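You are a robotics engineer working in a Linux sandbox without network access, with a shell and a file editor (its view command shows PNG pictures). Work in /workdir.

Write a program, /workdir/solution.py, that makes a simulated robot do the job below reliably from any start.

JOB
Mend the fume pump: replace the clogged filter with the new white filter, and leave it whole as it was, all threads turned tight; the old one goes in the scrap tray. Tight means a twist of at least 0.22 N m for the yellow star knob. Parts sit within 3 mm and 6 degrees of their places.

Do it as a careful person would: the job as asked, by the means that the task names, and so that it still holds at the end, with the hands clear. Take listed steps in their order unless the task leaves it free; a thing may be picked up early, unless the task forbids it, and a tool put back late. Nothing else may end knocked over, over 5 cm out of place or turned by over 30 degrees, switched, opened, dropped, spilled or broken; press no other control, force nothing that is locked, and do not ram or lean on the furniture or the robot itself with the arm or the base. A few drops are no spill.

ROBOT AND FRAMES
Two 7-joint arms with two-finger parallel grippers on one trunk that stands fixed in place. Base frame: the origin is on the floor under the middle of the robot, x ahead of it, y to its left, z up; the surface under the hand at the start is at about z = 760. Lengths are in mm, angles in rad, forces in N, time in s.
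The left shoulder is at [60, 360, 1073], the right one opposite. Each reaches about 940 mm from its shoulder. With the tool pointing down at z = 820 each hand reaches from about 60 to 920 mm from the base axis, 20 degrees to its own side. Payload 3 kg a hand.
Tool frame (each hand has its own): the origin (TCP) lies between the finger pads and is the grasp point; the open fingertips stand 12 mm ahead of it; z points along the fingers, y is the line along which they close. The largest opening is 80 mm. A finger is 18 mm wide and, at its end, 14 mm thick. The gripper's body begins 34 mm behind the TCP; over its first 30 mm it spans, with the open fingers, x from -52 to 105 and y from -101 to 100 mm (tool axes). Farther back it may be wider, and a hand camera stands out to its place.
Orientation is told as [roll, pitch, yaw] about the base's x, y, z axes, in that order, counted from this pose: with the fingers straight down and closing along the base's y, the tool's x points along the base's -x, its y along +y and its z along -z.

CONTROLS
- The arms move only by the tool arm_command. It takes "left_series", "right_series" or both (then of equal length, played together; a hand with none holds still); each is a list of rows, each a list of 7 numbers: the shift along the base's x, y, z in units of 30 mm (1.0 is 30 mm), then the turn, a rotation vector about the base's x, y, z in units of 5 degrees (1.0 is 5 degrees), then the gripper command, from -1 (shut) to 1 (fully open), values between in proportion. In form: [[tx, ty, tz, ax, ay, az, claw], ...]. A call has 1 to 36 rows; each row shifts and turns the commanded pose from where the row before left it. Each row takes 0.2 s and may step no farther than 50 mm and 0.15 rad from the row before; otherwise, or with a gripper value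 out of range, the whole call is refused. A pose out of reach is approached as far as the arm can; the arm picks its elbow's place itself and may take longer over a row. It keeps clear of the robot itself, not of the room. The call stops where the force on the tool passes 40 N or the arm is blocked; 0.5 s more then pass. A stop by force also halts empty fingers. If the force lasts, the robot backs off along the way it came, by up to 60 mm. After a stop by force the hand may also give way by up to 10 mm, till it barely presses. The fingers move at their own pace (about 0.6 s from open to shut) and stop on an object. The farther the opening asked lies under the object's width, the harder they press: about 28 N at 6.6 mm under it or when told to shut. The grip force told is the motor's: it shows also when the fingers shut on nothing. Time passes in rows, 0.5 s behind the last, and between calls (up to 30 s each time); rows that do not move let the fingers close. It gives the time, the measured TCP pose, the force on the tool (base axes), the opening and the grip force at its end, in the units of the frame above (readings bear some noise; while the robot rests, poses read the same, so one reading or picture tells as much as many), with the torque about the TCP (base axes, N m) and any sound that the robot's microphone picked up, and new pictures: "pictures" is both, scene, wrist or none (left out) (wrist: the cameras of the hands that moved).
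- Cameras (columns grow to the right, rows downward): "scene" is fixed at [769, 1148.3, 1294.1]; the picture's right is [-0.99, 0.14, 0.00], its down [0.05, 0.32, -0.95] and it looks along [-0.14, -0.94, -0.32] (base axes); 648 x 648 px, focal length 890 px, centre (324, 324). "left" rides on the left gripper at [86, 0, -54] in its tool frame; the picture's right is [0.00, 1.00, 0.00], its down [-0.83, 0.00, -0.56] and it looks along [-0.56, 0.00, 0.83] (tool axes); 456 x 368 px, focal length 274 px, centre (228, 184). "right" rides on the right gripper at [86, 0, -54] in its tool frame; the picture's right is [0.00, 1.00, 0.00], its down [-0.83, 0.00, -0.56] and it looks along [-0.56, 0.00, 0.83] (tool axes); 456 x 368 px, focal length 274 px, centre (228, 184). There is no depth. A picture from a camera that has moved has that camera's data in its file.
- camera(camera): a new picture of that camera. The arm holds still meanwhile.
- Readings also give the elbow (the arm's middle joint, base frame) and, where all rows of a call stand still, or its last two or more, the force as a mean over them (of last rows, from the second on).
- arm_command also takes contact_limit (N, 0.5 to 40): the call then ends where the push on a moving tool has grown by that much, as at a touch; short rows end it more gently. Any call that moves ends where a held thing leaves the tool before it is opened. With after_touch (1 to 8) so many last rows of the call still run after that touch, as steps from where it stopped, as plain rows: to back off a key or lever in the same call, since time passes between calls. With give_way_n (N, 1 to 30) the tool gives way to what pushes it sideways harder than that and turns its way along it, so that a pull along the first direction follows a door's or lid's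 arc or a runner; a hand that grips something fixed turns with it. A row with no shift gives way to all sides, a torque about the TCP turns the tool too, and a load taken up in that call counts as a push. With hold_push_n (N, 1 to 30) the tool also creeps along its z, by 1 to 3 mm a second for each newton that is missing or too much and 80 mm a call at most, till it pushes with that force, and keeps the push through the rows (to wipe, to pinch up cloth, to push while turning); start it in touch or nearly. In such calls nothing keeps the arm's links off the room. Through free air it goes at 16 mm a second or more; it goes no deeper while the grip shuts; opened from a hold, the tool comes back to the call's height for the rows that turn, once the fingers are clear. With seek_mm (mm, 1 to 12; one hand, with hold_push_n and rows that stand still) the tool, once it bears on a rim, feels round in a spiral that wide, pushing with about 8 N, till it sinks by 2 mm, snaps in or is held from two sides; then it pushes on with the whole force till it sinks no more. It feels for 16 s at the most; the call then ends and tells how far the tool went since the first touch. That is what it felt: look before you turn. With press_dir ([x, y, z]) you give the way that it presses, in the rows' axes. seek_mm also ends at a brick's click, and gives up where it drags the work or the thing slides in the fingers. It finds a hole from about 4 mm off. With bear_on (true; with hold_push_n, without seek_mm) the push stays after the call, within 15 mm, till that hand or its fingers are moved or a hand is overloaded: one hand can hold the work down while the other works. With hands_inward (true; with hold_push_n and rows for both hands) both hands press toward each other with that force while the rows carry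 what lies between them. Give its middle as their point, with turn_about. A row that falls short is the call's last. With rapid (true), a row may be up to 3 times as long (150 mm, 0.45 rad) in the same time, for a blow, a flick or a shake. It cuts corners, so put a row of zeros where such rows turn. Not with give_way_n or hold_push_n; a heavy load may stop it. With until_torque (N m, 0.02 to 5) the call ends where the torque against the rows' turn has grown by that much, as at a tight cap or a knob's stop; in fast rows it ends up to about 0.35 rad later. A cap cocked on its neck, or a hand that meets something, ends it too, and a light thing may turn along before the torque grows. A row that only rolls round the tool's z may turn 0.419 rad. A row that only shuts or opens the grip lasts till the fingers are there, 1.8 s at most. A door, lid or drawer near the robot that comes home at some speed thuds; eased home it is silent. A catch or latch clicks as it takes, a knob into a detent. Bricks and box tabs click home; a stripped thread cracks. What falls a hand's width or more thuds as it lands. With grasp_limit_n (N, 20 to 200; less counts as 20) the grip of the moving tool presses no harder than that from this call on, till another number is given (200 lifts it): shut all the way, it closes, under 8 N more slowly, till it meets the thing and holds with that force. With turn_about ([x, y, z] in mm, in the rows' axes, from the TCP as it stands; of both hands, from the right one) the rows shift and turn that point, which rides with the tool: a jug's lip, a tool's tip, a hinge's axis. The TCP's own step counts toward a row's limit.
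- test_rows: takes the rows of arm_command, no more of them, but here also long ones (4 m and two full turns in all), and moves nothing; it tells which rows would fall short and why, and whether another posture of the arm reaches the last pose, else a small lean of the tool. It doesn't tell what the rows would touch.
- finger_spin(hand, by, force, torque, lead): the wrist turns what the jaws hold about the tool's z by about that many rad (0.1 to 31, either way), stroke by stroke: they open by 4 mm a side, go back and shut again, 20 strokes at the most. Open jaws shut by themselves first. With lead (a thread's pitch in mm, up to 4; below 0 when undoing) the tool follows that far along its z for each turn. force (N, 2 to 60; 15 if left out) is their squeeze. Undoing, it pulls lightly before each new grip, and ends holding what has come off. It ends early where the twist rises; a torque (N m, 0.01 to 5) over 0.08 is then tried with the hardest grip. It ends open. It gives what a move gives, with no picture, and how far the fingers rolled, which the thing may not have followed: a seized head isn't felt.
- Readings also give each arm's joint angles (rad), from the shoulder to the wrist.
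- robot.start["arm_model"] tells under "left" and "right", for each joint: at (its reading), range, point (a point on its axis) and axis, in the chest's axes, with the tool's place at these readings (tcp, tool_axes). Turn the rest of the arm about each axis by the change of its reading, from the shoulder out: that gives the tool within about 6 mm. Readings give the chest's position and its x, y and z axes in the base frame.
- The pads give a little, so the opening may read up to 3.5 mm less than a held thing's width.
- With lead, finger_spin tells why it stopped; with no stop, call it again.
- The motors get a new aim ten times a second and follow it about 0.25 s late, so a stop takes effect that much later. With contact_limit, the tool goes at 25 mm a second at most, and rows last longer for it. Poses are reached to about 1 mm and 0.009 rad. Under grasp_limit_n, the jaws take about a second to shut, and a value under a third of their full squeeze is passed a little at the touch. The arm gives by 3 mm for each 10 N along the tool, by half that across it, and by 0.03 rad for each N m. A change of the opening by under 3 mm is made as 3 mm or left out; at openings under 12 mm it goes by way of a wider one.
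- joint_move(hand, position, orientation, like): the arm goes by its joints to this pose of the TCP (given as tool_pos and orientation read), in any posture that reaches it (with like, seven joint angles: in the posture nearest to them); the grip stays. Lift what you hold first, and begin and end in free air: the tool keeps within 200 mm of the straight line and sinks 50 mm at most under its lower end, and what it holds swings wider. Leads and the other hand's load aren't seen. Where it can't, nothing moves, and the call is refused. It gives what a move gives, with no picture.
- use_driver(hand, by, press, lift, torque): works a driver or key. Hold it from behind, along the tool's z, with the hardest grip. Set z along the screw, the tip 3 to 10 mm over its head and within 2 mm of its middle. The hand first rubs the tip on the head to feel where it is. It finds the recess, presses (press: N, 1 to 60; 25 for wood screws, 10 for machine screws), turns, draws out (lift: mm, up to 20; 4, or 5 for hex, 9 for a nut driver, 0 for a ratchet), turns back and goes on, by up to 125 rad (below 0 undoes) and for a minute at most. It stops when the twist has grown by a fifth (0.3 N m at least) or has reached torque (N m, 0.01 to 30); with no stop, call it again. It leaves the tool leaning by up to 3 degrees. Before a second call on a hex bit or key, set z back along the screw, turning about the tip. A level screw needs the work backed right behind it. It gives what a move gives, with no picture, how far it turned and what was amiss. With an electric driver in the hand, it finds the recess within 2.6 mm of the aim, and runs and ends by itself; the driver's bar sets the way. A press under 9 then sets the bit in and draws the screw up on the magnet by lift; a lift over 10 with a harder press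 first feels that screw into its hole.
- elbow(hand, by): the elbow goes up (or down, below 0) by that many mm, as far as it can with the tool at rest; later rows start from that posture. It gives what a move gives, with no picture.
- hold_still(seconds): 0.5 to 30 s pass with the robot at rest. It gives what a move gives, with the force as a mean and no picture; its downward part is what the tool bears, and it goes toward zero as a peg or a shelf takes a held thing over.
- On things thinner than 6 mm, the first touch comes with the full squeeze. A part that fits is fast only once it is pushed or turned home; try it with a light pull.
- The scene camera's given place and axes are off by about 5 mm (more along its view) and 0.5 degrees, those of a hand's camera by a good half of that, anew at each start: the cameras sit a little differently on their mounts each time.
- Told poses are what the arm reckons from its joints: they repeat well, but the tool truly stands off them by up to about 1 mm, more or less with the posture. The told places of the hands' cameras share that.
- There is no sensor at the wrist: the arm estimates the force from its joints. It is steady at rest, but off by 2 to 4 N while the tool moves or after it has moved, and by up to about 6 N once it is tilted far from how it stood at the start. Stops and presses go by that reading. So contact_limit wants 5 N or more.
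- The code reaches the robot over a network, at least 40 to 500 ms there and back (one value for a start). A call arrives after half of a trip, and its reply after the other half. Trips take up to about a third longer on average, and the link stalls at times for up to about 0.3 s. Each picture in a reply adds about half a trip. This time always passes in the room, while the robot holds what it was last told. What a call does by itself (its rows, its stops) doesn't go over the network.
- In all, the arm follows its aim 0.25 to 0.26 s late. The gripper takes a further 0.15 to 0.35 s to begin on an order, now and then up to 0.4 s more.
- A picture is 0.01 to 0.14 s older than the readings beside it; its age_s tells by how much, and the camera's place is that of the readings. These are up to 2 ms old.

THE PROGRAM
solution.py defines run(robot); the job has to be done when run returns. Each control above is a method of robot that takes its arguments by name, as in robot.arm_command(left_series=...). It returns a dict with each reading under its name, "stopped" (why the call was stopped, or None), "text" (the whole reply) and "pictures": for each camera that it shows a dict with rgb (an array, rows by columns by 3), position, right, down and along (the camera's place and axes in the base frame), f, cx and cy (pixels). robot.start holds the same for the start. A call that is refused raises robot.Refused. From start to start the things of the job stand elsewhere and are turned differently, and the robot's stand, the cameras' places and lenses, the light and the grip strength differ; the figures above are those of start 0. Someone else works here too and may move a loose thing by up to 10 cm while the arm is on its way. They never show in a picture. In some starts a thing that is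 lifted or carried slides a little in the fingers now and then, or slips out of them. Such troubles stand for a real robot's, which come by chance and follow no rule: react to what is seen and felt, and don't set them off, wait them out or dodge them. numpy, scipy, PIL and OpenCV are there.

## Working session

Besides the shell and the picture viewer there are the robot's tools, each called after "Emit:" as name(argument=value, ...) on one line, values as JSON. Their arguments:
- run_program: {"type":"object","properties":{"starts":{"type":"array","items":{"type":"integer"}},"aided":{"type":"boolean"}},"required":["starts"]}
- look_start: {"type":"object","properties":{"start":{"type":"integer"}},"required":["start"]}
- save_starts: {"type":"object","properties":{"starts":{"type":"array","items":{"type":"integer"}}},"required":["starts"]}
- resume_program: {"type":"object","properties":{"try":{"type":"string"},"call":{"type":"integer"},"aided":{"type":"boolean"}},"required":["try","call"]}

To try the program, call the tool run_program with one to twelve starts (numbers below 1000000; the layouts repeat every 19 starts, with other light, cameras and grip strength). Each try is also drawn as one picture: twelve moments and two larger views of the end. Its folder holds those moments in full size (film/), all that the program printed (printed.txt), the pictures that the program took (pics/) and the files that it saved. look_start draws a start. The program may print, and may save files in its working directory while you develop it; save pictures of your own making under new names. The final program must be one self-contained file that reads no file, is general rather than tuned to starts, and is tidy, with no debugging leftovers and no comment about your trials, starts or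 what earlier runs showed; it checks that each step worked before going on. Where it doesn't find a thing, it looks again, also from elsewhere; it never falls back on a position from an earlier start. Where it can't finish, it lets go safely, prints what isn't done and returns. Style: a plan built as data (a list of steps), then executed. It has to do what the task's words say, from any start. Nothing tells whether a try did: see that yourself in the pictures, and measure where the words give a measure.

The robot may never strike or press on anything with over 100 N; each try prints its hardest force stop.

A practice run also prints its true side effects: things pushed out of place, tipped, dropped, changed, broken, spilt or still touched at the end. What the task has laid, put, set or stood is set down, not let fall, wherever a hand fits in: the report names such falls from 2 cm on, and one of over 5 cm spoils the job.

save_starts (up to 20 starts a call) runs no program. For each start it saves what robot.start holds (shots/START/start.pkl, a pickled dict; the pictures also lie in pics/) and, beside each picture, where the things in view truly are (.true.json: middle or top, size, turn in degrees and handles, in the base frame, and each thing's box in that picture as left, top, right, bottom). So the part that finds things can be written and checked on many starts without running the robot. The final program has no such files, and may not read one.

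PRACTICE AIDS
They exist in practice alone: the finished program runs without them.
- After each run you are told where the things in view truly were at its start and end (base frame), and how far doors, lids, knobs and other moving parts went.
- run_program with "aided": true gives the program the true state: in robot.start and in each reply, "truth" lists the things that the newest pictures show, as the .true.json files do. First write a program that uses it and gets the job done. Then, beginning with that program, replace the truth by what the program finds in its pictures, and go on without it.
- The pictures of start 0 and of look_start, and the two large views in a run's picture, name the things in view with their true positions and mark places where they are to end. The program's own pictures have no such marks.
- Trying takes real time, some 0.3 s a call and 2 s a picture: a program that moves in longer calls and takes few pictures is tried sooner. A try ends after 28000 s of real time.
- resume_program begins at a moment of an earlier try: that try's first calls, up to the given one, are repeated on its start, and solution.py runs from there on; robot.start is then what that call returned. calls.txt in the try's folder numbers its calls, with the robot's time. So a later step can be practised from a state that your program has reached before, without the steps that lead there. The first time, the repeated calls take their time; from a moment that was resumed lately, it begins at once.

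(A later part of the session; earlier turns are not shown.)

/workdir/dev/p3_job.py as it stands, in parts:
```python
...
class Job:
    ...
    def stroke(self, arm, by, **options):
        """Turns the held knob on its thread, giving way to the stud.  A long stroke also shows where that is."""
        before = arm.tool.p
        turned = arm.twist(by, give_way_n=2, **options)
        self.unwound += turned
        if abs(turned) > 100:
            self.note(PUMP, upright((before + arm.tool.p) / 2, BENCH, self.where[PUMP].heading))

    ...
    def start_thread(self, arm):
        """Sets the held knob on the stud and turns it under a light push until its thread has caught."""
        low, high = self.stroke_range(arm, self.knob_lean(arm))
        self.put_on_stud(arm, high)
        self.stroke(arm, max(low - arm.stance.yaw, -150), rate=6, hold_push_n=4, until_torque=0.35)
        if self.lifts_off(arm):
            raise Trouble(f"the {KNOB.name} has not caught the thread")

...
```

Emit:
run_program(starts=[446,465,484,342,343,344,345,346,347,348,349,350])

```text
start 446: the program ran to its end; ended at 800 s after 335 calls; force stops 0; side effects: none; picture: runs/027_start446/film.png
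truly, at the start (base frame, mm): white filter middle [784.0, -102.0, 782.0], turned -153.0 degrees; clamp disc middle [785.0, 20.0, 877.0], turned -90.0 degrees; clear cover middle [785.0, 20.0, 861.0], turned -90.0 degrees; yellow star knob middle [785.0, 20.0, 912.0], turned -90.0 degrees; clogged filter middle [785.0, 20.0, 848.0], turned -90.0 degrees; scrap tray top [815.0, 265.0, 762.0], turned -90.0 degrees
truly, at the end (base frame, mm): white filter middle [781.0, 19.0, 848.0], turned -158.0 degrees; clamp disc middle [781.0, 18.0, 877.0], turned -9.0 degrees; clear cover middle [781.0, 18.0, 860.0], turned -107.0 degrees; yellow star knob middle [781.0, 18.0, 912.0], turned -54.0 degrees; clogged filter middle [813.0, 265.0, 784.0], turned -73.0 degrees; scrap tray top [815.0, 265.0, 762.0], turned -90.0 degrees
truly, parts that move: cell tester button slides from 0 (shut) to 7 (open) mm: -0 at the start, -0 to -0 on the way, -0 at the end; parts scale tare button slides from 0 (shut) to 2 (open) mm: -0 at the start, -0 to -0 on the way, -0 at the end; reflow plate dial turns from 0 (shut) to 120 (open) degrees: 0 at the start, 0 to 0 on the way, 0 at the end; cell tester contact slides from 0 (shut) to 7 (open) mm: -0 at the start, -0 to -0 on the way, -0 at the end
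[800] The pump is mended.

start 465: the program ran to its end; ended at 772 s after 344 calls; force stops 0; side effects: none; picture: runs/027_start465/film.png
truly, at the start (base frame, mm): white filter middle [784.0, -102.0, 782.0], turned -153.0 degrees; clamp disc middle [785.0, 20.0, 877.0], turned -90.0 degrees; clear cover middle [785.0, 20.0, 861.0], turned -90.0 degrees; yellow star knob middle [785.0, 20.0, 912.0], turned -90.0 degrees; clogged filter middle [785.0, 20.0, 848.0], turned -90.0 degrees; scrap tray top [815.0, 265.0, 762.0], turned -90.0 degrees
truly, at the end (base frame, mm): white filter middle [784.0, 18.0, 848.0], turned 166.0 degrees; clamp disc middle [784.0, 17.0, 877.0], turned 4.0 degrees; clear cover middle [784.0, 18.0, 860.0], turned -87.0 degrees; yellow star knob middle [784.0, 18.0, 912.0], turned -35.0 degrees; clogged filter middle [813.0, 264.0, 784.0], turned -83.0 degrees; scrap tray top [815.0, 265.0, 762.0], turned -90.0 degrees
truly, parts that move: cell tester button slides from 0 (shut) to 7 (open) mm: -0 at the start, -0 to -0 on the way, -0 at the end; parts scale tare button slides from 0 (shut) to 2 (open) mm: -0 at the start, -0 to -0 on the way, -0 at the end; reflow plate dial turns from 0 (shut) to 120 (open) degrees: 0 at the start, 0 to 0 on the way, 0 at the end; cell tester contact slides from 0 (shut) to 7 (open) mm: -0 at the start, -0 to -0 on the way, -0 at the end
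[420] Trouble with the step 'put the clamp disc back': the clamp disc has slipped out of the fingers.
[772] The pump is mended.

start 484: the program ran to its end; ended at 833 s after 355 calls; force stops 0; side effects: none; picture: runs/027_start484/film.png
truly, at the start (base frame, mm): white filter middle [784.0, -102.0, 782.0], turned -153.0 degrees; clamp disc middle [785.0, 20.0, 877.0], turned -90.0 degrees; clear cover middle [785.0, 20.0, 861.0], turned -90.0 degrees; yellow star knob middle [785.0, 20.0, 912.0], turned -90.0 degrees; clogged filter middle [785.0, 20.0, 848.0], turned -90.0 degrees; scrap tray top [815.0, 265.0, 762.0], turned -90.0 degrees; scrap tray middle [815.0, 265.0, 770.0], turned -90.0 degrees
truly, at the end (base frame, mm): white filter middle [784.0, 16.0, 848.0], turned -151.0 degrees; clamp disc middle [784.0, 15.0, 877.0], turned -133.0 degrees; clear cover middle [784.0, 15.0, 860.0], turned -90.0 degrees; yellow star knob middle [785.0, 15.0, 912.0], turned -32.0 degrees; clogged filter middle [813.0, 265.0, 784.0], turned -72.0 degrees; scrap tray top [815.0, 265.0, 762.0], turned -90.0 degrees
truly, parts that move: cell tester button slides from 0 (shut) to 7 (open) mm: -0 at the start, -0 to -0 on the way, -0 at the end; parts scale tare button slides from 0 (shut) to 2 (open) mm: -0 at the start, -0 to -0 on the way, -0 at the end; reflow plate dial turns from 0 (shut) to 120 (open) degrees: 0 at the start, 0 to 0 on the way, 0 at the end; cell tester contact slides from 0 (shut) to 7 (open) mm: -0 at the start, -0 to -0 on the way, -0 at the end
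[328] Trouble with the step 'set the clamp disc aside': the clamp disc has slipped out of the fingers.
[833] The pump is mended.

start 342: the program ran to its end; ended at 552 s after 266 calls; force stops 0; side effects: none; picture: runs/027_start342/film.png
truly, at the start (base frame, mm): white filter middle [681.0, -156.0, 782.0], turned 121.0 degrees; clamp disc middle [735.0, 20.0, 877.0], turned -90.0 degrees; clear cover middle [735.0, 20.0, 861.0], turned -90.0 degrees; yellow star knob middle [735.0, 20.0, 912.0], turned -90.0 degrees; clogged filter middle [735.0, 20.0, 848.0], turned -90.0 degrees; scrap tray top [765.0, 265.0, 762.0], turned -90.0 degrees; scrap tray middle [765.0, 265.0, 770.0], turned -90.0 degrees; fume pump middle [735.0, 57.0, 836.0], turned -90.0 degrees; hex key middle [865.0, -140.0, 762.0], turned -85.0 degrees; marker pen middle [865.0, -300.0, 769.0], turned -94.0 degrees; cross screwdriver middle [875.0, 260.0, 772.0], turned -87.0 degrees
truly, at the end (base frame, mm): white filter middle [734.0, 18.0, 848.0], turned 131.0 degrees; clamp disc middle [735.0, 18.0, 877.0], turned 4.0 degrees; clear cover middle [735.0, 18.0, 860.0], turned -92.0 degrees; yellow star knob middle [734.0, 18.0, 912.0], turned 20.0 degrees; clogged filter middle [762.0, 265.0, 784.0], turned -71.0 degrees; scrap tray top [766.0, 265.0, 762.0], turned -90.0 degrees
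truly, parts that move: cell tester button slides from 0 (shut) to 7 (open) mm: -0 at the start, -0 to -0 on the way, -0 at the end; parts scale tare button slides from 0 (shut) to 2 (open) mm: -0 at the start, -0 to -0 on the way, -0 at the end; reflow plate dial turns from 0 (shut) to 120 (open) degrees: 0 at the start, 0 to 0 on the way, 0 at the end; cell tester contact slides from 0 (shut) to 7 (open) mm: -0 at the start, -0 to -0 on the way, -0 at the end
[552] The pump is mended.

start 343: the program ran to its end; ended at 580 s after 266 calls; force stops 0; side effects: none; picture: runs/027_start343/film.png
truly, at the start (base frame, mm): white filter middle [564.0, -106.0, 782.0], turned 4.0 degrees; clamp disc middle [635.0, 20.0, 877.0], turned -90.0 degrees; clear cover middle [635.0, 20.0, 861.0], turned -90.0 degrees; yellow star knob middle [635.0, 20.0, 912.0], turned -90.0 degrees; clogged filter middle [635.0, 20.0, 848.0], turned -90.0 degrees; scrap tray top [665.0, 265.0, 762.0], turned -90.0 degrees; scrap tray middle [665.0, 265.0, 770.0], turned -90.0 degrees; fume pump middle [635.0, 57.0, 836.0], turned -90.0 degrees
truly, at the end (base frame, mm): white filter middle [635.0, 19.0, 848.0], turned 7.0 degrees; clamp disc middle [634.0, 18.0, 877.0], turned 5.0 degrees; clear cover middle [634.0, 19.0, 860.0], turned -94.0 degrees; yellow star knob middle [634.0, 18.0, 912.0], turned -36.0 degrees; clogged filter middle [663.0, 265.0, 784.0], turned -68.0 degrees; scrap tray top [665.0, 265.0, 762.0], turned -90.0 degrees
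truly, parts that move: cell tester button slides from 0 (shut) to 7 (open) mm: -0 at the start, -0 to -0 on the way, -0 at the end; parts scale tare button slides from 0 (shut) to 2 (open) mm: -0 at the start, -0 to -0 on the way, -0 at the end; reflow plate dial turns from 0 (shut) to 120 (open) degrees: 0 at the start, 0 to 0 on the way, 0 at the end; cell tester contact slides from 0 (shut) to 7 (open) mm: -0 at the start, -0 to -0 on the way, -0 at the end
[580] The pump is mended.

start 344: the program ran to its end; ended at 577 s after 265 calls; force stops 0; side effects: none; picture: runs/027_start344/film.png
truly, at the start (base frame, mm): white filter middle [783.0, -186.0, 782.0], turned -103.0 degrees; clamp disc middle [735.0, -30.0, 877.0], turned -90.0 degrees; clear cover middle [735.0, -30.0, 861.0], turned -90.0 degrees; yellow star knob middle [735.0, -30.0, 912.0], turned -90.0 degrees; clogged filter middle [735.0, -30.0, 848.0], turned -90.0 degrees; scrap tray top [765.0, 215.0, 762.0], turned -90.0 degrees; scrap tray middle [765.0, 215.0, 770.0], turned -90.0 degrees; fume pump middle [735.0, 7.0, 836.0], turned -90.0 degrees; cross screwdriver middle [875.0, 210.0, 772.0], turned -87.0 degrees
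truly, at the end (base frame, mm): white filter middle [735.0, -31.0, 848.0], turned -111.0 degrees; clamp disc middle [735.0, -32.0, 877.0], turned -16.0 degrees; clear cover middle [735.0, -32.0, 860.0], turned -88.0 degrees; yellow star knob middle [735.0, -31.0, 912.0], turned 18.0 degrees; clogged filter middle [763.0, 216.0, 784.0], turned -71.0 degrees; scrap tray top [765.0, 215.0, 762.0], turned -90.0 degrees
truly, parts that move: cell tester button slides from 0 (shut) to 7 (open) mm: -0 at the start, -0 to -0 on the way, -0 at the end; parts scale tare button slides from 0 (shut) to 2 (open) mm: -0 at the start, -0 to -0 on the way, -0 at the end; reflow plate dial turns from 0 (shut) to 120 (open) degrees: 0 at the start, 0 to 0 on the way, 0 at the end; cell tester contact slides from 0 (shut) to 7 (open) mm: -0 at the start, -0 to -0 on the way, -0 at the end
[577] The pump is mended.

start 345: the program ran to its end; ended at 528 s after 254 calls; force stops 0; side effects: none; picture: runs/027_start345/film.png
truly, at the start (base frame, mm): white filter middle [489.0, -95.0, 782.0], turned 102.0 degrees; clamp disc middle [585.0, 20.0, 877.0], turned -90.0 degrees; clear cover middle [585.0, 20.0, 861.0], turned -90.0 degrees; yellow star knob middle [585.0, 20.0, 912.0], turned -90.0 degrees; clogged filter middle [585.0, 20.0, 848.0], turned -90.0 degrees; scrap tray top [615.0, 265.0, 762.0], turned -90.0 degrees; magnifying glass middle [930.0, -60.0, 1129.0], turned -90.0 degrees; hex key middle [715.0, -140.0, 762.0], turned -85.0 degrees; safety goggles middle [1010.0, -280.0, 1157.0], turned -90.0 degrees; marker pen middle [715.0, -300.0, 769.0], turned -94.0 degrees; fume pump middle [585.0, 57.0, 836.0], turned -90.0 degrees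; pasted lamp board middle [780.0, -280.0, 762.0], turned -98.0 degrees; cooling tray middle [800.0, -80.0, 768.0], turned -90.0 degrees; scrap tray middle [615.0, 265.0, 770.0], turned -90.0 degrees; reflow plate dial middle [867.0, -278.0, 785.0], turned to 0.0 degrees (shut 0.0, open 120.0); cross screwdriver middle [725.0, 260.0, 772.0], turned -87.0 degrees
truly, at the end (base frame, mm): white filter middle [585.0, 19.0, 848.0], turned 106.0 degrees; clamp disc middle [586.0, 20.0, 877.0], turned -90.0 degrees; clear cover middle [585.0, 19.0, 860.0], turned -92.0 degrees; yellow star knob middle [585.0, 19.0, 912.0], turned -44.0 degrees; clogged filter middle [614.0, 266.0, 784.0], turned -66.0 degrees; scrap tray top [615.0, 265.0, 762.0], turned -90.0 degrees; scrap tray middle [615.0, 265.0, 770.0], turned -90.0 degrees; parts scale tare button middle [734.0, 405.0, 779.0], slid to -0.0 (shut 0.0, open 2.0); aa battery middle [736.0, -516.0, 767.0], turned -104.0 degrees
truly, parts that move: reflow plate dial turns from 0 (shut) to 120 (open) degrees: 0 at the start, 0 to 0 on the way, 0 at the end; parts scale tare button slides from 0 (shut) to 2 (open) mm: -0 at the start, -0 to -0 on the way, -0 at the end; cell tester button slides from 0 (shut) to 7 (open) mm: -0 at the start, -0 to -0 on the way, -0 at the end; cell tester contact slides from 0 (shut) to 7 (open) mm: -0 at the start, -0 to -0 on the way, -0 at the end
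[528] The pump is mended.

start 346: the program ran to its end; ended at 517 s after 254 calls; force stops 0; side effects: none; picture: runs/027_start346/film.png
truly, at the start (base frame, mm): white filter middle [657.0, -131.0, 782.0], turned 168.0 degrees; clamp disc middle [735.0, 20.0, 877.0], turned -90.0 degrees; clear cover middle [735.0, 20.0, 861.0], turned -90.0 degrees; yellow star knob middle [735.0, 20.0, 912.0], turned -90.0 degrees; clogged filter middle [735.0, 20.0, 848.0], turned -90.0 degrees; scrap tray top [765.0, 265.0, 762.0], turned -90.0 degrees; scrap tray middle [765.0, 265.0, 770.0], turned -90.0 degrees
truly, at the end (base frame, mm): white filter middle [734.0, 20.0, 848.0], turned 174.0 degrees; clamp disc middle [733.0, 19.0, 877.0], turned -85.0 degrees; clear cover middle [734.0, 20.0, 860.0], turned -92.0 degrees; yellow star knob middle [734.0, 19.0, 912.0], turned 27.0 degrees; clogged filter middle [763.0, 266.0, 784.0], turned -71.0 degrees; scrap tray top [765.0, 265.0, 762.0], turned -90.0 degrees
truly, parts that move: cell tester button slides from 0 (shut) to 7 (open) mm: -0 at the start, -0 to -0 on the way, -0 at the end; parts scale tare button slides from 0 (shut) to 2 (open) mm: -0 at the start, -0 to -0 on the way, -0 at the end; reflow plate dial turns from 0 (shut) to 120 (open) degrees: 0 at the start, 0 to 0 on the way, 0 at the end
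[517] The pump is mended.

start 347: the program ran to its end; ended at 513 s after 259 calls; force stops 0; side effects: none; picture: runs/027_start347/film.png
truly, at the start (base frame, mm): white filter middle [817.0, -163.0, 782.0], turned -50.0 degrees; clamp disc middle [735.0, 20.0, 877.0], turned -90.0 degrees; clear cover middle [735.0, 20.0, 861.0], turned -90.0 degrees; yellow star knob middle [735.0, 20.0, 912.0], turned -90.0 degrees; clogged filter middle [735.0, 20.0, 848.0], turned -90.0 degrees; scrap tray top [765.0, 265.0, 762.0], turned -90.0 degrees; fume pump middle [735.0, 57.0, 836.0], turned -90.0 degrees
truly, at the end (base frame, mm): white filter middle [734.0, 18.0, 848.0], turned -37.0 degrees; clamp disc middle [735.0, 18.0, 877.0], turned -85.0 degrees; clear cover middle [735.0, 19.0, 860.0], turned -93.0 degrees; yellow star knob middle [735.0, 19.0, 912.0], turned 16.0 degrees; clogged filter middle [763.0, 264.0, 784.0], turned -71.0 degrees; scrap tray top [765.0, 265.0, 762.0], turned -90.0 degrees
truly, parts that move: cell tester button slides from 0 (shut) to 7 (open) mm: -0 at the start, -0 to -0 on the way, -0 at the end; parts scale tare button slides from 0 (shut) to 2 (open) mm: -0 at the start, -0 to -0 on the way, -0 at the end; reflow plate dial turns from 0 (shut) to 120 (open) degrees: 0 at the start, 0 to 0 on the way, 0 at the end; cell tester contact slides from 0 (shut) to 7 (open) mm: -0 at the start, -0 to -0 on the way, -0 at the end
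[513] The pump is mended.

start 348: the program ran to its end; ended at 527 s after 249 calls; force stops 0; side effects: none; picture: runs/027_start348/film.png
truly, at the start (base frame, mm): white filter middle [729.0, -105.0, 782.0], turned 22.0 degrees; clamp disc middle [735.0, 20.0, 877.0], turned -90.0 degrees; clear cover middle [735.0, 20.0, 861.0], turned -90.0 degrees; yellow star knob middle [735.0, 20.0, 912.0], turned -90.0 degrees; clogged filter middle [735.0, 20.0, 848.0], turned -90.0 degrees; scrap tray top [765.0, 265.0, 762.0], turned -90.0 degrees
truly, at the end (base frame, mm): white filter middle [735.0, 18.0, 848.0], turned 39.0 degrees; clamp disc middle [735.0, 18.0, 877.0], turned -85.0 degrees; clear cover middle [736.0, 18.0, 860.0], turned -91.0 degrees; yellow star knob middle [735.0, 18.0, 912.0], turned 81.0 degrees; clogged filter middle [762.0, 265.0, 784.0], turned -70.0 degrees; scrap tray top [765.0, 265.0, 762.0], turned -90.0 degrees
truly, parts that move: cell tester button slides from 0 (shut) to 7 (open) mm: -0 at the start, -0 to -0 on the way, -0 at the end; parts scale tare button slides from 0 (shut) to 2 (open) mm: -0 at the start, -0 to -0 on the way, -0 at the end; reflow plate dial turns from 0 (shut) to 120 (open) degrees: 0 at the start, 0 to 0 on the way, 0 at the end; cell tester contact slides from 0 (shut) to 7 (open) mm: -0 at the start, -0 to -0 on the way, -0 at the end
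[526] The pump is mended.

start 349: the program ran to its end; ended at 636 s after 259 calls; force stops 0; side effects: none; picture: runs/027_start349/film.png
truly, at the start (base frame, mm): white filter middle [658.0, -251.0, 782.0], turned 43.0 degrees; clamp disc middle [635.0, 20.0, 877.0], turned -90.0 degrees; clear cover middle [635.0, 20.0, 861.0], turned -90.0 degrees; yellow star knob middle [635.0, 20.0, 912.0], turned -90.0 degrees; clogged filter middle [635.0, 20.0, 848.0], turned -90.0 degrees; scrap tray top [665.0, 265.0, 762.0], turned -90.0 degrees; scrap tray middle [665.0, 265.0, 770.0], turned -90.0 degrees; cross screwdriver middle [775.0, 260.0, 772.0], turned -87.0 degrees; fume pump middle [635.0, 57.0, 836.0], turned -90.0 degrees; nut middle [797.0, 131.0, 765.0], turned -90.0 degrees; pliers middle [842.0, 270.0, 768.0], turned -96.0 degrees; nut middle [802.0, 116.0, 765.0], turned -70.0 degrees; nut middle [793.0, 103.0, 765.0], turned -50.0 degrees; parts scale tare button middle [784.0, 405.0, 779.0], slid to -0.0 (shut 0.0, open 2.0); bolt middle [851.0, 122.0, 768.0], turned -16.0 degrees; nut middle [808.0, 72.0, 765.0], turned -30.0 degrees
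truly, at the end (base frame, mm): white filter middle [632.0, 18.0, 848.0], turned 76.0 degrees; clamp disc middle [633.0, 19.0, 877.0], turned -88.0 degrees; clear cover middle [632.0, 19.0, 860.0], turned -91.0 degrees; yellow star knob middle [633.0, 19.0, 912.0], turned 17.0 degrees; clogged filter middle [663.0, 266.0, 784.0], turned -68.0 degrees; scrap tray top [666.0, 265.0, 762.0], turned -90.0 degrees
truly, parts that move: parts scale tare button slides from 0 (shut) to 2 (open) mm: -0 at the start, -0 to -0 on the way, -0 at the end; cell tester button slides from 0 (shut) to 7 (open) mm: -0 at the start, -0 to -0 on the way, -0 at the end; reflow plate dial turns from 0 (shut) to 120 (open) degrees: 0 at the start, 0 to 0 on the way, 0 at the end; cell tester contact slides from 0 (shut) to 7 (open) mm: -0 at the start, -0 to -0 on the way, -0 at the end
[635] The pump is mended.

start 350: the program ran to its end; ended at 540 s after 267 calls; force stops 0; side effects: none; picture: runs/027_start350/film.png
truly, at the start (base frame, mm): white filter middle [733.0, -190.0, 782.0], turned 110.0 degrees; clamp disc middle [685.0, 20.0, 877.0], turned -90.0 degrees; clear cover middle [685.0, 20.0, 861.0], turned -90.0 degrees; yellow star knob middle [685.0, 20.0, 912.0], turned -90.0 degrees; clogged filter middle [685.0, 20.0, 848.0], turned -90.0 degrees; scrap tray top [715.0, 265.0, 762.0], turned -90.0 degrees; scrap tray middle [715.0, 265.0, 770.0], turned -90.0 degrees; fume pump middle [685.0, 57.0, 836.0], turned -90.0 degrees; cross screwdriver middle [825.0, 260.0, 772.0], turned -87.0 degrees; magnifying glass middle [1030.0, -60.0, 1129.0], turned -90.0 degrees; parts scale tare button middle [834.0, 405.0, 779.0], slid to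 -0.0 (shut 0.0, open 2.0); nut middle [847.0, 131.0, 765.0], turned -90.0 degrees
truly, at the end (base frame, mm): white filter middle [685.0, 19.0, 848.0], turned 115.0 degrees; clamp disc middle [685.0, 18.0, 877.0], turned -83.0 degrees; clear cover middle [685.0, 19.0, 860.0], turned -97.0 degrees; yellow star knob middle [685.0, 18.0, 912.0], turned -57.0 degrees; clogged filter middle [713.0, 265.0, 784.0], turned -69.0 degrees; scrap tray top [715.0, 265.0, 762.0], turned -90.0 degrees
truly, parts that move: parts scale tare button slides from 0 (shut) to 2 (open) mm: -0 at the start, -0 to -0 on the way, -0 at the end; cell tester button slides from 0 (shut) to 7 (open) mm: -0 at the start, -0 to -0 on the way, -0 at the end; reflow plate dial turns from 0 (shut) to 120 (open) degrees: 0 at the start, 0 to 0 on the way, 0 at the end; cell tester contact slides from 0 (shut) to 7 (open) mm: -0 at the start, -0 to -0 on the way, -0 at the end
[334] Trouble with the step 'put the cover back': the clear cover has slipped out of the fingers.
[540] The pump is mended.
```

```bash
cd /workdir/dev; cat drift.py; cat lg.sh; python3 drift.py 027 2>&1 | cut -c1-220 | head -40
```

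```text
import re,sys
for run in sys.argv[1:]:
    out=[];on=False
    for l in open(f'/workdir/runs/{run}/log.txt'):
        if 'STEP' in l: on='screw the knob' in l; 
        if 'STEP' in l and on: out.append('|')
        m=re.search(r"\} \[([-\d.]+), ([-\d.]+), ([-\d.]+)\] \[[^\]]*\] F \[([-\d.]+), ([-\d.]+).* T ([-\d.]+)",l)
        if on and m and 'give_way' in l: out.append(f"{float(m[1])%50-35:.1f},{(float(m[2])+30+25)%50-25:.1f}")
        elif on and m and 'until' in l: out.append(f"[{float(m[1])%50-35:.1f},{(float(m[2])+30+25)%50-25:.1f} F{float(m[4]):.0f},{float(m[5]):.0f} T{m[6]}]")
    print(run,' '.join(out))
#!/bin/sh
# usage: lg.sh run from to
awk -v a=$2 -v b=$3 '{t=substr($1,2)+0; if (t>=a && t<=b) print}' /workdir/runs/$1/log.txt | sed "s/{'contact_limit': \([0-9.]*\)}/cl\1/; s/the force on the tool changed by as much as was asked.*/TOUCH/; s/stopped in row \([0-9]*\) ([a-z]* hand): /row\1 /; s/the torque grew by the amount asked.*/TORQUE/; s/stops so far.*//; s/yellow star //; s/  */ /g; s/, /,/g" | cut -c1-${4:-170}
Traceback (most recent call last):
  File "/workdir/dev/drift.py", line 4, in <module>
    for l in open(f'/workdir/runs/{run}/log.txt'):
             ~~~~^^^^^^^^^^^^^^^^^^^^^^^^^^^^^^^^
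FileNotFoundError: [Errno 2] No such file or directory: '/workdir/runs/027/log.txt'
```

```bash
cd /workdir/runs/027_start484; grep -n "STEP\|CAL" log.txt | cut -c1-200; grep "seek_near fume" log.txt | cut -c1-110
```

```text
1:[0.0 #0] STEP find the pump
18:[21.8 #9] CAL [-0.55, 0.08, 1.88, 0.29, 0.0, -0.32] [785.3  20.1 760. ] -0.1 ['f', 'y', 'f', 'y', 'f', 'y'] 
21:[26.5 #11] STEP find the scrap tray
26:[34.6 #14] STEP find the new filter
31:[42.6 #17] STEP unscrew the knob
117:[272.2 #100] STEP set the knob aside
127:[285.3 #107] STEP set the cover aside
145:[313.2 #120] STEP set the clamp disc aside
163:[338.8 #133] STEP set the clamp disc aside
179:[364.5 #145] STEP put the clogged filter in the scrap tray
193:[385.8 #152] CAL [0.68, -1.56, 5.31, 0.01, -0.07, -0.0] [784.7  20.  760. ] -0.2 ['f', 'c', 'f', 'c', 'f', 'c'] 
218:[418.9 #169] STEP fit the new filter
243:[454.2 #186] STEP put the clamp disc back
264:[481.1 #200] STEP put the cover back
286:[512.1 #215] STEP screw the knob on tight
[11.0 #5] seek_near fume pump [784.4  19.2 835.5] head -1 tilt 0.0 r=0.74 (0.0s) 
[17.4 #7] seek_near fume pump [784.8  21.  835.5] head -0 tilt 0.0 r=0.69 (0.1s) 
[21.8 #9] seek_near fume pump [786.3  20.4 835.5] head -0 tilt 0.0 r=0.76 (0.0s) 
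[46.6 #19] seek_near fume pump [785.7  20.1 835.5] head -0 tilt 0.0 r=0.72 (0.0s) 
[290.0 #109] seek_near fume pump [786.4  18.7 835.5] head -0 tilt 0.0 r=0.72 (0.0s) 
[318.4 #122] seek_near fume pump [786.1  18.7 835.5] head -0 tilt 0.0 r=0.79 (0.0s) 
[375.8 #148] seek_near fume pump [784.1  20.8 835.5] head -0 tilt 0.0 r=0.51 (0.1s) 
[381.8 #150] seek_near fume pump [784.5  19.6 835.5] head -0 tilt 0.0 r=0.63 (0.1s) 
[385.8 #152] seek_near fume pump [784.6  19.9 835.5] head -0 tilt 0.0 r=0.45 (0.1s) 
[393.1 #156] seek_near fume pump [785.1  20.5 835.5] head -0 tilt 0.0 r=0.73 (0.0s) 
[439.5 #179] seek_near fume pump [786.2  18.5 835.5] head -0 tilt 0.0 r=0.79 (0.0s) 
[454.2 #186] seek_near fume pump [786.2  18.6 835.5] head -0 tilt 0.0 r=0.77 (0.0s) 
[469.4 #193] seek_near fume pump [786.2  18.7 835.5] head -0 tilt 0.0 r=0.79 (0.0s) 
[481.1 #200] seek_near fume pump [786.3  18.6 835.5] head -0 tilt 0.0 r=0.78 (0.0s) 
[497.3 #207] seek_near fume pump [785.9  18.8 835.5] head -0 tilt 0.0 r=0.71 (0.0s) 
[512.1 #215] seek_near fume pump [786.3  18.7 835.5] head -0 tilt 0.0 r=0.72 (0.0s) 
[527.2 #222] seek_near fume pump [786.2  18.8 835.5] head -0 tilt 0.0 r=0.76 (0.0s) 
[828.0 #354] seek_near fume pump [784.8  15.3 835.5] head 1 tilt 0.0 r=0.34 (0.1s) 
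```

```bash
cd /workdir/dev; ./lg.sh 027_start484 527 840 200 | sed 's/J \[[^]]*\]//; s/give_way_n/gw/; s/until_torque/ut/' | cut -c1-150 | head -150
```

```text
[527.2 #222] pic 41 right [769.5,19.3,951.3] gap 30.7
[527.2 #222] seek_held knob [769.9 19.6 943.6] head -152 tilt 0.1 r=0.83 (0.7s) 
[527.2 #222] seek_near fume pump [786.2 18.8 835.5] head -0 tilt 0.0 r=0.76 (0.0s) 
[530.4 #223] r 8 [786.4,18.2,951.7] [ 0. -15. 87.2] F [-2.3,0.9,-0.3] T 0.05 gap 30.7  e[ 0.1 -0.1 0.3] 
[531.3 #224] pic 42 right [786.1,18.6,951.3] gap 30.7
[531.3 #224] seek_held knob [786.4 18.8 943.6] head -93 tilt 0.2 r=0.73 (0.6s) 
[532.9 #225] r 1 [786.4,18.5,939.8] [ 0.1 -15. 87.7] F [-1.8,2.7,-0.1] T 0.08 gap 30.7  e[ 0.5 -0.1 0.4] 
[534.4 #226] r 6 cl7.0 [786.5,18.5,932.1] [ 0.1 -14.9 87.7] F [0.0,0.5,2.0] T 0.19 gap 30.7  row4 TOUCH
[535.7 #227] r 4 cl7.0 [786.4,18.5,932.1] [ 0.1 -14.9 87.7] F [0.2,0.2,1.9] T 0.13 gap 30.7  row3 TOUCH
[536.6 #228] pic 43 right [786.4,18.6,932.2] gap 30.7
[536.6 #228] seek_held knob [786.4 18.5 920.7] head -92 tilt 0.1 r=0.80 (0.6s) 
[542.7 #229] r 2 {'hold_push_n': 8,'seek_mm': 4,'press_dir': [0,0,-1]} [785.9,17.5,929.4] [ 0.1 -15. 87.7] F [-3.6,-0.4,2.0] T 0.07 gap 30.7  row2 it 
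[547.8 #230] r 22 {'gw': 2,'hold_push_n': 4,'ut': 0.35} [785.4,18.4,928.9] [ -0.1 -14.9 -32.5] F [-2.2,1.4,3.9] T 0.1 gap 31.1  
[549.7 #231] r 10 cl6 [785.4,18.4,928.9] [ -0.1 -14.9 -32.4] F [1.3,1.3,1.1] T 0.07 gap 31.1  row6 TOUCH
[550.5 #232] r 1 [785.4,18.4,928.9] [ -0.1 -14.9 -32.3] F [-1.0,1.4,0.9] T 0.08 gap 31.1  e[0. 0. 0.] 
[551.8 #233] r 1 [786.1,17.9,928.9] [ -0.1 -14.9 -32.3] F [1.4,0.3,0.7] T 0.04 gap 47.7  e[ 0.7 -0.5 0. ] 
[555.9 #234] r 17 [786.4,17.6,923.5] [ 0. -14.8 87.5] F [-0.2,2.4,0.6] T 0.14 gap 47.7  e[ 0.5 -0.8 -0.3] 
[557.9 #235] r 1 [785.9,17.6,923.6] [ -0.3 -14.7 87.5] F [-2.2,2.2,0.1] T 0.06 gap 31.1  e[-0.3 -0.4 -0. ] 
[559.0 #236] r 2 [785.9,17.6,923.6] [ -0.3 -14.7 87.4] F [-2.0,-1.6,0.0] T 0.09 gap 31.1  e[ 0.5 -1.9 -0. ] 
[563.5 #237] r 17 {'gw': 2,'ut': 0.35} [786.6,16.7,923.1] [ 0.1 -15.1 -32.6] F [-1.1,1.0,-0.4] T 0.13 gap 31.1  
[564.6 #238] r 1 [787.4,16.6,923.5] [ 0.1 -15.1 -32.5] F [0.1,1.5,0.8] T -0.02 gap 48.1  e[ 0.8 -0.1 0.4] 
[568.7 #239] r 17 [786.7,16.9,924.2] [ 0. -14.9 87.5] F [-0.5,0.5,1.0] T 0.03 gap 48.1  e[ 0.5 -0.2 0.8] 
[570.7 #240] r 1 [787.1,17.0,923.7] [ 0.2 -14.9 87.4] F [4.3,3.0,0.9] T 0.06 gap 31.1  e[ 0.6 -0. -0.1] 
[572.2 #241] r 4 [787.3,17.0,923.6] [ 0.2 -14.9 87.4] F [3.7,-3.0,0.0] T 0.11 gap 31.1  e[ 1.5 -2.9 -0.2] 
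[576.7 #242] r 17 {'gw': 2,'ut': 0.35} [787.6,16.2,923.1] [ 0.3 -14.9 -32.6] F [-1.2,1.4,0.6] T -0.04 gap 31.1  
[577.9 #243] r 1 [787.7,16.2,923.4] [ 0.3 -14.9 -32.5] F [0.2,2.1,0.6] T 0.01 gap 48.1  e[0.1 0. 0.3] 
[582.0 #244] r 17 [787.7,16.2,923.4] [ -0.2 -14.9 87.9] F [-0.2,1.3,0.4] T 0.11 gap 48.1  e[ 0.2 -0.4 0.3] 
[583.9 #245] r 1 [787.2,16.3,923.2] [ -0.2 -14.9 87.7] F [-3.9,-1.0,0.9] T 0.16 gap 31.1  e[-0.4 -0.1 -0.1] 
[585.6 #246] r 5 [787.2,16.4,923.3] [ -0.1 -14.8 87.4] F [-2.7,-7.6,0.2] T 0.14 gap 31.1  e[ 2. -3.4 0.1] 
[589.7 #247] r 17 {'gw': 2,'ut': 0.35} [787.1,16.4,922.9] [ -0.2 -14.7 -32.9] F [3.6,4.3,0.1] T 0.05 gap 31.1  
[591.5 #248] r 1 [787.2,16.4,923.0] [ -0.2 -14.7 -33. ] F [0.4,0.6,-0.2] T 0.07 gap 48.1  e[0.1 0. 0.1] 
[595.7 #249] r 17 [786.7,15.7,923.8] [ -0.1 -14.5 87.5] F [-2.3,1.5,0.6] T 0.09 gap 48.1  e[-0.5 -0.7 1. ] 
[597.5 #250] r 1 [787.1,15.7,923.8] [ -0.1 -14.6 87.4] F [0.3,2.6,1.3] T 0.07 gap 31.1  e[ 0.2 -0.3 0.5] 
[599.2 #251] r 5 [787.1,15.7,923.8] [ -0.1 -14.5 87.3] F [1.4,-3.7,1.4] T 0.12 gap 30.7  e[ 1.9 -3.8 0.3] 
[604.0 #252] r 17 {'gw': 2,'ut': 0.35} [786.3,17.1,923.5] [ -0.2 -14.2 -32.1] F [-0.1,2.9,0.2] T 0.05 gap 31.1  
[605.1 #253] r 1 [787.9,14.7,922.8] [ -0.2 -14.2 -32.2] F [0.4,0.0,0.0] T 0.26 gap 47.7  e[ 1.6 -2.4 -0.7] 
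[609.2 #254] r 17 [786.5,15.4,921.7] [ 0.4 -14.9 87.7] F [-0.7,-2.1,0.6] T 0.13 gap 47.7  e[-0.2 -1. -0.7] 
[611.0 #255] r 1 [786.8,15.0,922.1] [ 0.3 -14.9 87.6] F [-0.7,-2.1,0.8] T 0.09 gap 31.1  e[ 0.2 -0.9 0. ] 
[612.5 #256] r 4 [786.8,15.0,922.1] [ 0.3 -14.8 87.6] F [-3.6,-9.5,1.1] T 0.13 gap 31.1  e[ 1.5 -4.1 0. ] 
[617.6 #257] r 18 {'gw': 2,'ut': 0.35} [786.0,17.1,921.7] [ 0.2 -15.1 -32.7] F [2.3,-0.9,1.6] T 0.16 gap 31.1  
[618.8 #258] r 1 [785.9,17.6,922.2] [ 0.2 -15.1 -32.7] F [0.1,0.7,1.9] T 0.08 gap 48.1  e[-0.1 0.5 0.5] 
[623.0 #259] r 17 [786.1,16.1,921.9] [ -0.3 -15.1 87.6] F [-0.3,0.2,2.0] T 0.14 gap 48.1  e[-0.3 0.1 -0.2] 
[624.6 #260] r 1 [786.6,15.9,921.6] [ -0.2 -15.1 87.5] F [2.8,2.1,2.4] T 0.09 gap 31.1  e[ 0.4 -0.2 -0.4] 
[626.3 #261] r 5 [786.9,16.3,921.9] [ -0.3 -15. 87.5] F [-1.2,-7.0,2.3] T 0.13 gap 31.1  e[ 1.6 -3.7 0.1] 
[630.8 #262] r 17 {'gw': 2,'ut': 0.35} [786.7,16.8,921.5] [ -0.2 -14.9 -32.5] F [0.5,2.4,4.0] T 0.04 gap 31.1  
[632.0 #263] r 1 [786.7,16.4,920.3] [ -0.2 -14.8 -32.5] F [-0.2,2.1,0.9] T 0.01 gap 48.1  e[ 0. -0.4 -1.2] 
[636.1 #264] r 17 [786.7,16.0,921.4] [ -0.1 -15. 87.7] F [0.0,0.4,2.2] T 0.06 gap 48.1  e[-0.1 -0.6 -0.4] 
[637.9 #265] r 1 [786.9,15.9,921.4] [ -0.1 -15. 87.7] F [-0.2,0.3,2.6] T 0.06 gap 31.1  e[ 0.1 -0.4 -0.2] 
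[639.3 #266] r 4 [786.9,15.9,921.4] [ -0.2 -14.9 87.6] F [3.4,-4.8,2.6] T 0.09 gap 31.1  e[ 1.6 -3.7 -0.1] 
[644.0 #267] r 18 {'gw': 2,'ut': 0.35} [787.2,16.5,921.1] [ -0.4 -14.7 -32.6] F [-5.0,-0.5,2.6] T 0.11 gap 31.1  
[645.7 #268] r 1 [786.7,16.4,920.8] [ -0.3 -14.8 -32.8] F [0.4,0.8,0.6] T 0.08 gap 48.1  e[-0.5 -0.1 -0.3] 
[649.8 #269] r 17 [786.8,15.7,921.4] [ -0.5 -14.9 87.7] F [0.9,1.9,0.6] T 0.15 gap 48.1  e[-0.2 -0.5 -0. ] 
[651.6 #270] r 1 [786.8,15.9,921.2] [ -0.4 -14.9 88. ] F [2.3,4.0,-0.3] T 0.04 gap 31.1  e[-0.1 -0. -0.2] 
[653.3 #271] r 5 [786.8,15.9,921.2] [ -0.2 -14.8 87.8] F [-2.3,-5.6,0.6] T -0.07 gap 31.1  e[ 1.7 -3.9 -0.1] 
[657.6 #272] r 18 {'gw': 2,'ut': 0.35} [786.8,16.2,920.9] [ 0.4 -16. -32.9] F [-1.2,3.5,0.3] T 0.07 gap 31.1  
[658.9 #273] r 1 [786.7,16.1,922.3] [ 0.5 -16.1 -32.9] F [0.9,2.1,1.0] T -0.12 gap 48.1  e[-0.1 -0.1 1.4] 
[663.0 #274] r 17 [786.6,15.5,920.8] [ 0. -14.7 87.7] F [0.2,-0.8,0.1] T -0.01 gap 48.1  e[-0.2 -0.6 -0.3] 
[664.7 #275] r 1 [787.1,15.4,920.7] [ 0. -14.7 87.4] F [1.0,-1.2,0.6] T 0.1 gap 31.1  e[ 0.4 -0.4 -0.3] 
[666.4 #276] r 5 [787.1,15.4,920.7] [ 0. -14.5 87.3] F [0.9,-8.5,0.8] T 0.14 gap 31.1  e[ 1.7 -4.2 -0.1] 
[670.5 #277] r 17 {'gw': 2,'ut': 0.35} [787.0,15.9,920.4] [ -0.8 -14.1 -32.2] F [-1.4,-1.6,-0.9] T 0.07 gap 31.1  
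[672.4 #278] r 1 [787.0,15.9,920.5] [ -0.7 -14.1 -32.3] F [1.1,2.9,-0.8] T -0.01 gap 48.1  e[0. 0. 0.1] 
[676.4 #279] r 17 [785.6,16.4,921.9] [ -0.4 -15.2 88.1] F [1.6,-0.9,-1.9] T 0.17 gap 48.1  e[-1.4 0.7 1.1] 
[678.2 #280] r 1 [786.6,16.4,922.0] [ -0.3 -15.1 87.8] F [4.8,0.2,-0.1] T 0.16 gap 30.7  e[0.3 0.4 0.7] 
[679.9 #281] r 5 [786.6,16.4,922.0] [ -0.3 -15.1 87.7] F [3.8,-6.3,-0.5] T 0.1 gap 30.7  e[ 1.9 -4.2 0.3] 
[685.0 #282] r 18 {'gw': 2,'ut': 0.35} [787.2,15.4,921.7] [ -0.3 -14.8 -32.2] F [-1.5,-1.5,0.7] T 0.07 gap 30.7  
[686.0 #283] r 1 [787.5,15.6,922.8] [ -0.3 -14.8 -32.2] F [-0.3,0.9,1.0] T -0.04 gap 47.7  e[0.3 0.2 1.1] 
[690.1 #284] r 17 [786.9,15.0,920.6] [ -0.6 -15.1 87.6] F [-0.7,1.7,0.4] T 0.14 gap 47.7  e[-0. -0.9 0.2] 
[691.9 #285] r 1 [786.8,15.3,920.7] [ -0.6 -15.1 87.5] F [-1.4,1.5,1.2] T 0.16 gap 31.1  e[-0.1 -0.1 0.2] 
[693.6 #286] r 5 [786.9,15.5,920.9] [ -0.3 -15. 87.3] F [-4.3,-7.4,1.4] T 0.18 gap 31.1  e[ 1.7 -4. 0.3] 
[698.1 #287] r 17 {'gw': 2,'ut': 0.35} [786.9,15.1,920.4] [ -0.3 -15.5 -32.1] F [-2.5,0.2,-1.4] T 0.15 gap 31.1  
[699.3 #288] r 1 [786.2,15.3,920.5] [ 0. -15.6 -32.1] F [-1.2,1.2,-0.3] T 0.08 gap 48.1  e[-0.7 0.2 0.1] 
[703.6 #289] r 17 [787.2,15.3,919.7] [ 0. -15.1 87.7] F [-0.9,-0.4,-0.4] T 0.11 gap 48.1  e[ 0.3 0. -0.4] 
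[705.4 #290] r 1 [787.1,15.3,920.1] [ 0. -15.1 87.6] F [-1.4,0.0,-0.5] T 0.06 gap 31.1  e[0.1 0. 0.2] 
[707.2 #291] r 6 [787.0,15.4,920.1] [ 0.1 -15. 87.4] F [1.2,-8.8,-0.4] T 0.12 gap 31.1  e[ 1.5 -4.7 0.1] 
[711.5 #292] r 18 {'gw': 2,'ut': 0.35} [787.1,15.2,919.7] [ 0.1 -14.8 -32.5] F [-4.2,0.0,-4.1] T 0.2 gap 31.1  
[713.2 #293] r 1 [787.2,15.1,919.9] [ 0.2 -14.8 -32.4] F [-3.1,0.5,0.2] T 0.14 gap 48.1  e[ 0.1 -0.1 0.2] 
[717.3 #294] r 17 [786.9,14.7,921.8] [ -0.2 -15.1 87.7] F [-0.1,1.7,0.6] T 0.17 gap 48.1  e[-0.1 -0.6 2. ] 
[719.1 #295] r 1 [787.1,15.0,921.4] [ -0.2 -15. 87.6] F [0.6,1.5,1.2] T 0.18 gap 30.7  e[0.1 0. 0.6] 
[721.0 #296] r 6 [787.1,15.0,921.5] [ -0.2 -15. 87.4] F [2.5,-6.9,1.2] T 0.23 gap 30.7  e[ 1.8 -4.8 0.4] 
[726.5 #297] r 17 {'gw': 2,'ut': 0.35} [787.0,15.1,921.0] [ 0. -14.6 -32.2] F [0.4,2.7,0.1] T 0.09 gap 30.7  
[727.5 #298] r 1 [787.1,14.8,920.8] [ 0. -14.6 -32.2] F [0.2,1.5,-0.4] T 0.07 gap 47.7  e[ 0.1 -0.3 -0.2] 
[731.6 #299] r 17 [786.5,14.0,919.1] [ 0. -14.9 88.1] F [0.3,0.7,0.7] T 0.2 gap 47.7  e[-0.5 -1.1 -0.3] 
[733.4 #300] r 1 [787.0,13.9,919.4] [ 0.1 -14.9 87.8] F [0.0,0.8,1.0] T 0.06 gap 31.1  e[ 0.2 -0.6 0.1] 
[735.3 #301] r 6 [787.0,14.0,919.4] [ 0.1 -14.9 87.7] F [2.4,-7.6,0.6] T 0.11 gap 31.1  e[ 1.9 -5.2 0.1] 
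[736.7 #302] r 4 {'gw': 2,'ut': 0.35} [786.7,14.0,919.3] [ 0.1 -14.9 67.5] F [3.4,1.5,-1.7] T 0.03 gap 31.1  
[738.2 #303] r 4 {'gw': 2,'ut': 0.35} [786.4,14.2,919.2] [ 0.1 -15. 47.8] F [-0.3,-0.2,0.5] T 0.1 gap 31.1  
[739.6 #304] r 4 {'gw': 2,'ut': 0.35} [786.3,14.5,919.2] [ 0.1 -15. 27.3] F [-3.0,2.0,-0.9] T 0.05 gap 31.1  
[741.5 #305] r 4 {'gw': 2,'ut': 0.35} [786.2,15.0,919.0] [ 0.1 -15. 7.7] F [-1.3,2.0,3.9] T 0.0 gap 31.1  
[743.4 #306] r 4 {'gw': 2,'ut': 0.35} [786.1,15.3,918.9] [ 0.1 -15. -12.4] F [0.1,5.1,-0.1] T -0.06 gap 31.1  
[744.8 #307] r 4 {'gw': 2,'ut': 0.35} [786.3,15.5,919.2] [ 0.1 -15. -32.4] F [1.6,1.5,0.2] T 0.04 gap 31.1  
[746.1 #308] r 1 [786.3,15.4,919.3] [ 0.1 -15. -32.4] F [2.0,0.6,0.2] T 0.04 gap 48.1  e[ 0. -0.1 0.1] 
[750.1 #309] r 17 [785.7,18.8,919.0] [ 0. -15.1 87.7] F [0.9,-0.5,-1.0] T 0.26 gap 48.1  e[ 0.4 -1.3 -0.1] 
[751.9 #310] r 1 [786.1,19.0,918.6] [ 0.2 -15.1 87.5] F [5.0,-0.2,-0.5] T 0.14 gap 31.1  e[ 0.6 -0.4 -0.5] 
[753.4 #311] r 4 {'gw': 2,'ut': 0.35} [788.4,18.3,918.2] [ 0.5 -15.1 67.4] F [0.4,-1.8,-0.1] T 0.08 gap 31.1  
[755.2 #312] r 4 {'gw': 2,'ut': 0.35} [789.4,17.7,918.2] [ 0.5 -15.4 47.8] F [1.8,0.9,0.8] T 0.07 gap 31.1  
[756.7 #313] r 4 {'gw': 2,'ut': 0.35} [790.3,16.9,918.0] [ 0.4 -15.4 27.6] F [-0.5,-3.3,-1.1] T 0.15 gap 31.1  
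[758.2 #314] r 4 {'gw': 2,'ut': 0.35} [790.6,15.3,918.2] [ 0.4 -15.4 7.3] F [2.3,-0.7,0.1] T 0.1 gap 31.1  
[759.6 #315] r 4 {'gw': 2,'ut': 0.35} [790.5,14.0,918.0] [ 0.3 -15.4 -12.6] F [0.9,-2.5,1.6] T 0.05 gap 31.1  
[760.7 #316] r 4 {'gw': 2,'ut': 0.35} [790.5,13.9,918.0] [ 0.4 -15.4 -12.8] F [-0.5,-1.2,-0.1] T 0.03 gap 31.1  row3 TORQUE
[761.8 #317] r 2 {'ut': 0.35} [790.5,13.7,918.0] [ 0.2 -15.4 -16.6] F [-3.0,-0.6,-0.6] T 0.0 gap 31.1  
[763.4 #318] r 4 {'gw': 2,'ut': 0.35} [790.1,12.8,918.0] [ 0.2 -15.3 -32.7] F [-1.8,-0.5,-0.9] T 0.07 gap 31.1  
[764.6 #319] r 1 [790.1,12.8,918.1] [ 0.2 -15.3 -32.7] F [-0.4,0.6,-1.0] T 0.05 gap 48.1  e[0. 0. 0.1] 
[768.7 #320] r 17 [785.3,20.5,919.0] [ 0.1 -14.8 87.5] F [-1.1,1.3,0.4] T 0.13 gap 48.1  e[0. 0.4 0.2] 
[770.5 #321] r 1 [786.3,20.2,919.0] [ 0.2 -14.9 87.3] F [3.9,2.6,0.7] T 0.08 gap 31.1  e[ 1. -0.1 0.1] 
[772.4 #322] r 4 {'gw': 2,'ut': 0.35} [788.7,19.6,918.8] [ 0.3 -14.9 67.2] F [3.9,0.5,2.0] T 0.05 gap 31.1  
[774.1 #323] r 4 {'gw': 2,'ut': 0.35} [790.1,18.5,918.9] [ 0.3 -15.1 47.5] F [3.0,1.3,0.0] T -0.01 gap 31.1  
[775.5 #324] r 4 {'gw': 2,'ut': 0.35} [791.4,17.4,918.9] [ 0.3 -15.1 27.1] F [-0.1,-3.7,-0.1] T 0.15 gap 31.1  
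[777.0 #325] r 4 {'gw': 2,'ut': 0.35} [792.0,15.5,918.8] [ 0.2 -15.1 7.3] F [2.1,-0.2,-0.5] T -0.03 gap 31.1  
[778.9 #326] r 4 {'gw': 2,'ut': 0.35} [791.5,13.8,918.5] [ 0.3 -15.1 -12.6] F [4.2,0.8,-1.9] T 0.04 gap 31.1  
[780.4 #327] r 4 {'gw': 2,'ut': 0.35} [791.1,12.0,918.7] [ 0.2 -14.9 -32.6] F [-1.2,-0.9,-1.0] T -0.06 gap 31.1  
[782.1 #328] r 1 [791.1,12.0,918.7] [ 0.3 -14.9 -32.6] F [1.8,2.2,-1.3] T 0.06 gap 48.1  e[0. 0. 0.] 
[786.2 #329] r 17 [785.9,21.3,920.1] [ -0.2 -14.9 87.7] F [-0.1,2.3,-0.2] T 0.01 gap 48.1  e[0.6 1.2 1.7] 
[788.0 #330] r 1 [786.3,21.1,920.0] [ -0.3 -14.9 87.5] F [5.1,4.1,-0.3] T 0.12 gap 34.8  e[0.7 0.4 0.7] 
[789.8 #331] r 4 {'gw': 2,'ut': 0.35} [788.7,20.5,919.6] [ 0.2 -15. 67.6] F [4.7,0.9,1.5] T 0.09 gap 34.8  
[791.3 #332] r 4 {'gw': 2,'ut': 0.35} [790.6,19.2,919.6] [ 0.1 -15. 47.5] F [6.0,-0.1,-0.5] T 0.12 gap 34.8  
[792.8 #333] r 4 {'gw': 2,'ut': 0.35} [791.9,17.4,919.5] [ 0.2 -14.9 27.1] F [5.2,-3.2,0.9] T 0.1 gap 34.8  
[794.3 #334] r 4 {'gw': 2,'ut': 0.35} [792.6,15.5,919.6] [ 0.2 -14.9 7.3] F [1.2,-2.1,0.2] T 0.02 gap 34.8  
[795.8 #335] r 4 {'gw': 2,'ut': 0.35} [792.4,13.5,919.5] [ 0.2 -14.9 -12.7] F [0.0,-2.7,0.6] T 0.02 gap 34.8  
[797.2 #336] r 4 {'gw': 2,'ut': 0.35} [792.0,11.4,919.6] [ 0.3 -14.8 -32.6] F [-1.3,-3.0,0.9] T 0.07 gap 34.8  
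[798.9 #337] r 1 [792.0,11.4,919.7] [ 0.4 -14.8 -32.7] F [-0.2,1.6,0.9] T -0.01 gap 47.7  e[0. 0. 0.1] 
[803.0 #338] r 17 [784.8,22.5,918.8] [ -0.3 -15.3 87.8] F [1.2,0.9,0.6] T 0.08 gap 47.7  e[-0.5 2.4 0.7] 
[804.8 #339] r 1 [785.8,22.3,919.5] [ -0.2 -15.3 87.8] F [5.4,2.2,1.2] T 0.21 gap 32.6  e[0.8 1. 1. ] 
[806.2 #340] r 4 {'gw': 2,'ut': 0.35} [788.5,21.9,919.3] [ 0. -15.3 67.6] F [3.7,0.1,1.1] T 0.08 gap 32.6  
[807.7 #341] r 4 {'gw': 2,'ut': 0.35} [790.9,20.5,919.3] [ 0. -15. 47.7] F [5.6,-3.0,2.2] T 0.19 gap 32.6  
[809.2 #342] r 4 {'gw': 2,'ut': 0.35} [792.9,18.6,919.4] [ 0. -14.9 27.6] F [4.0,-2.4,0.5] T 0.16 gap 32.6  
[810.7 #343] r 4 {'gw': 2,'ut': 0.35} [794.1,16.1,919.3] [ -0.1 -14.9 7.6] F [-0.2,-4.7,1.2] T 0.16 gap 32.6  
[812.1 #344] r 4 {'gw': 2,'ut': 0.35} [793.9,13.5,919.1] [ -0.1 -14.9 -12.1] F [-1.9,-4.5,1.2] T 0.19 gap 32.2  
[813.6 #345] r 4 {'gw': 2,'ut': 0.35} [792.6,11.6,919.1] [ -0.1 -14.8 -31.6] F [-7.2,-4.8,-1.5] T 0.6 gap 32.2  
[815.3 #346] r 1 [792.4,11.6,919.1] [ -0.1 -14.9 -31.6] F [-1.8,0.9,-1.1] T 0.1 gap 48.5  e[-0.2 0. 0. ] 
[819.4 #347] r 17 [786.0,21.7,918.5] [ 0.1 -15. 87.8] F [1.1,1.8,-0.6] T 0.13 gap 48.5  e[0.7 1.6 0.5] 
[821.2 #348] r 1 [785.4,21.9,918.1] [ 0.2 -15. 87.8] F [0.0,2.6,0.3] T 0.16 gap 32.6  e[-0.2 1. -0.1] 
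[822.2 #349] r 2 {'ut': 0.35} [785.6,21.9,918.1] [ 0.2 -15. 84.6] F [5.6,5.5,2.0] T 0.38 gap 32.6  
[823.3 #350] r 2 {'ut': 0.35} [785.9,21.8,918.1] [ 0.2 -15. 80.5] F [4.8,2.7,0.9] T 0.55 gap 32.6  
[824.4 #351] r 2 {'ut': 0.35} [786.3,21.4,918.1] [ 0.2 -15. 76.6] F [3.1,-0.3,1.8] T 0.73 gap 32.6  
[825.9 #352] r 1 [786.2,21.4,918.0] [ 0.2 -15. 75.5] F [0.8,0.6,0.1] T 0.15 gap 47.7  e[ 0.2 -0.2 -0.1] 
[827.1 #353] r 2 [786.2,21.7,963.1] [ 0.3 -15. 75.5] F [0.1,1.2,0.4] T 0.06 gap 47.7  e[0.1 0.2 0. ] 
[828.0 #354] pic 44 right [786.3,21.7,963.3] gap 47.7
[828.0 #354] seek_near fume pump [784.8 15.3 835.5] head 1 tilt 0.0 r=0.34 (0.1s) 
[828.0 #354] seek_near knob [784.7 13.7 911.7] head 149 tilt 0.0 r=0.63 (0.3s) 
[833.1 #355] r 16 [430.5,-480.1,1090.3] [-0.2 0. 0.1] F [-1.5,-0.3,-0.7] T 0.07 gap 47.7  e[ 0.5 -0.1 0.3] 
[833.1 #355] PRINT The pump is mended.
```

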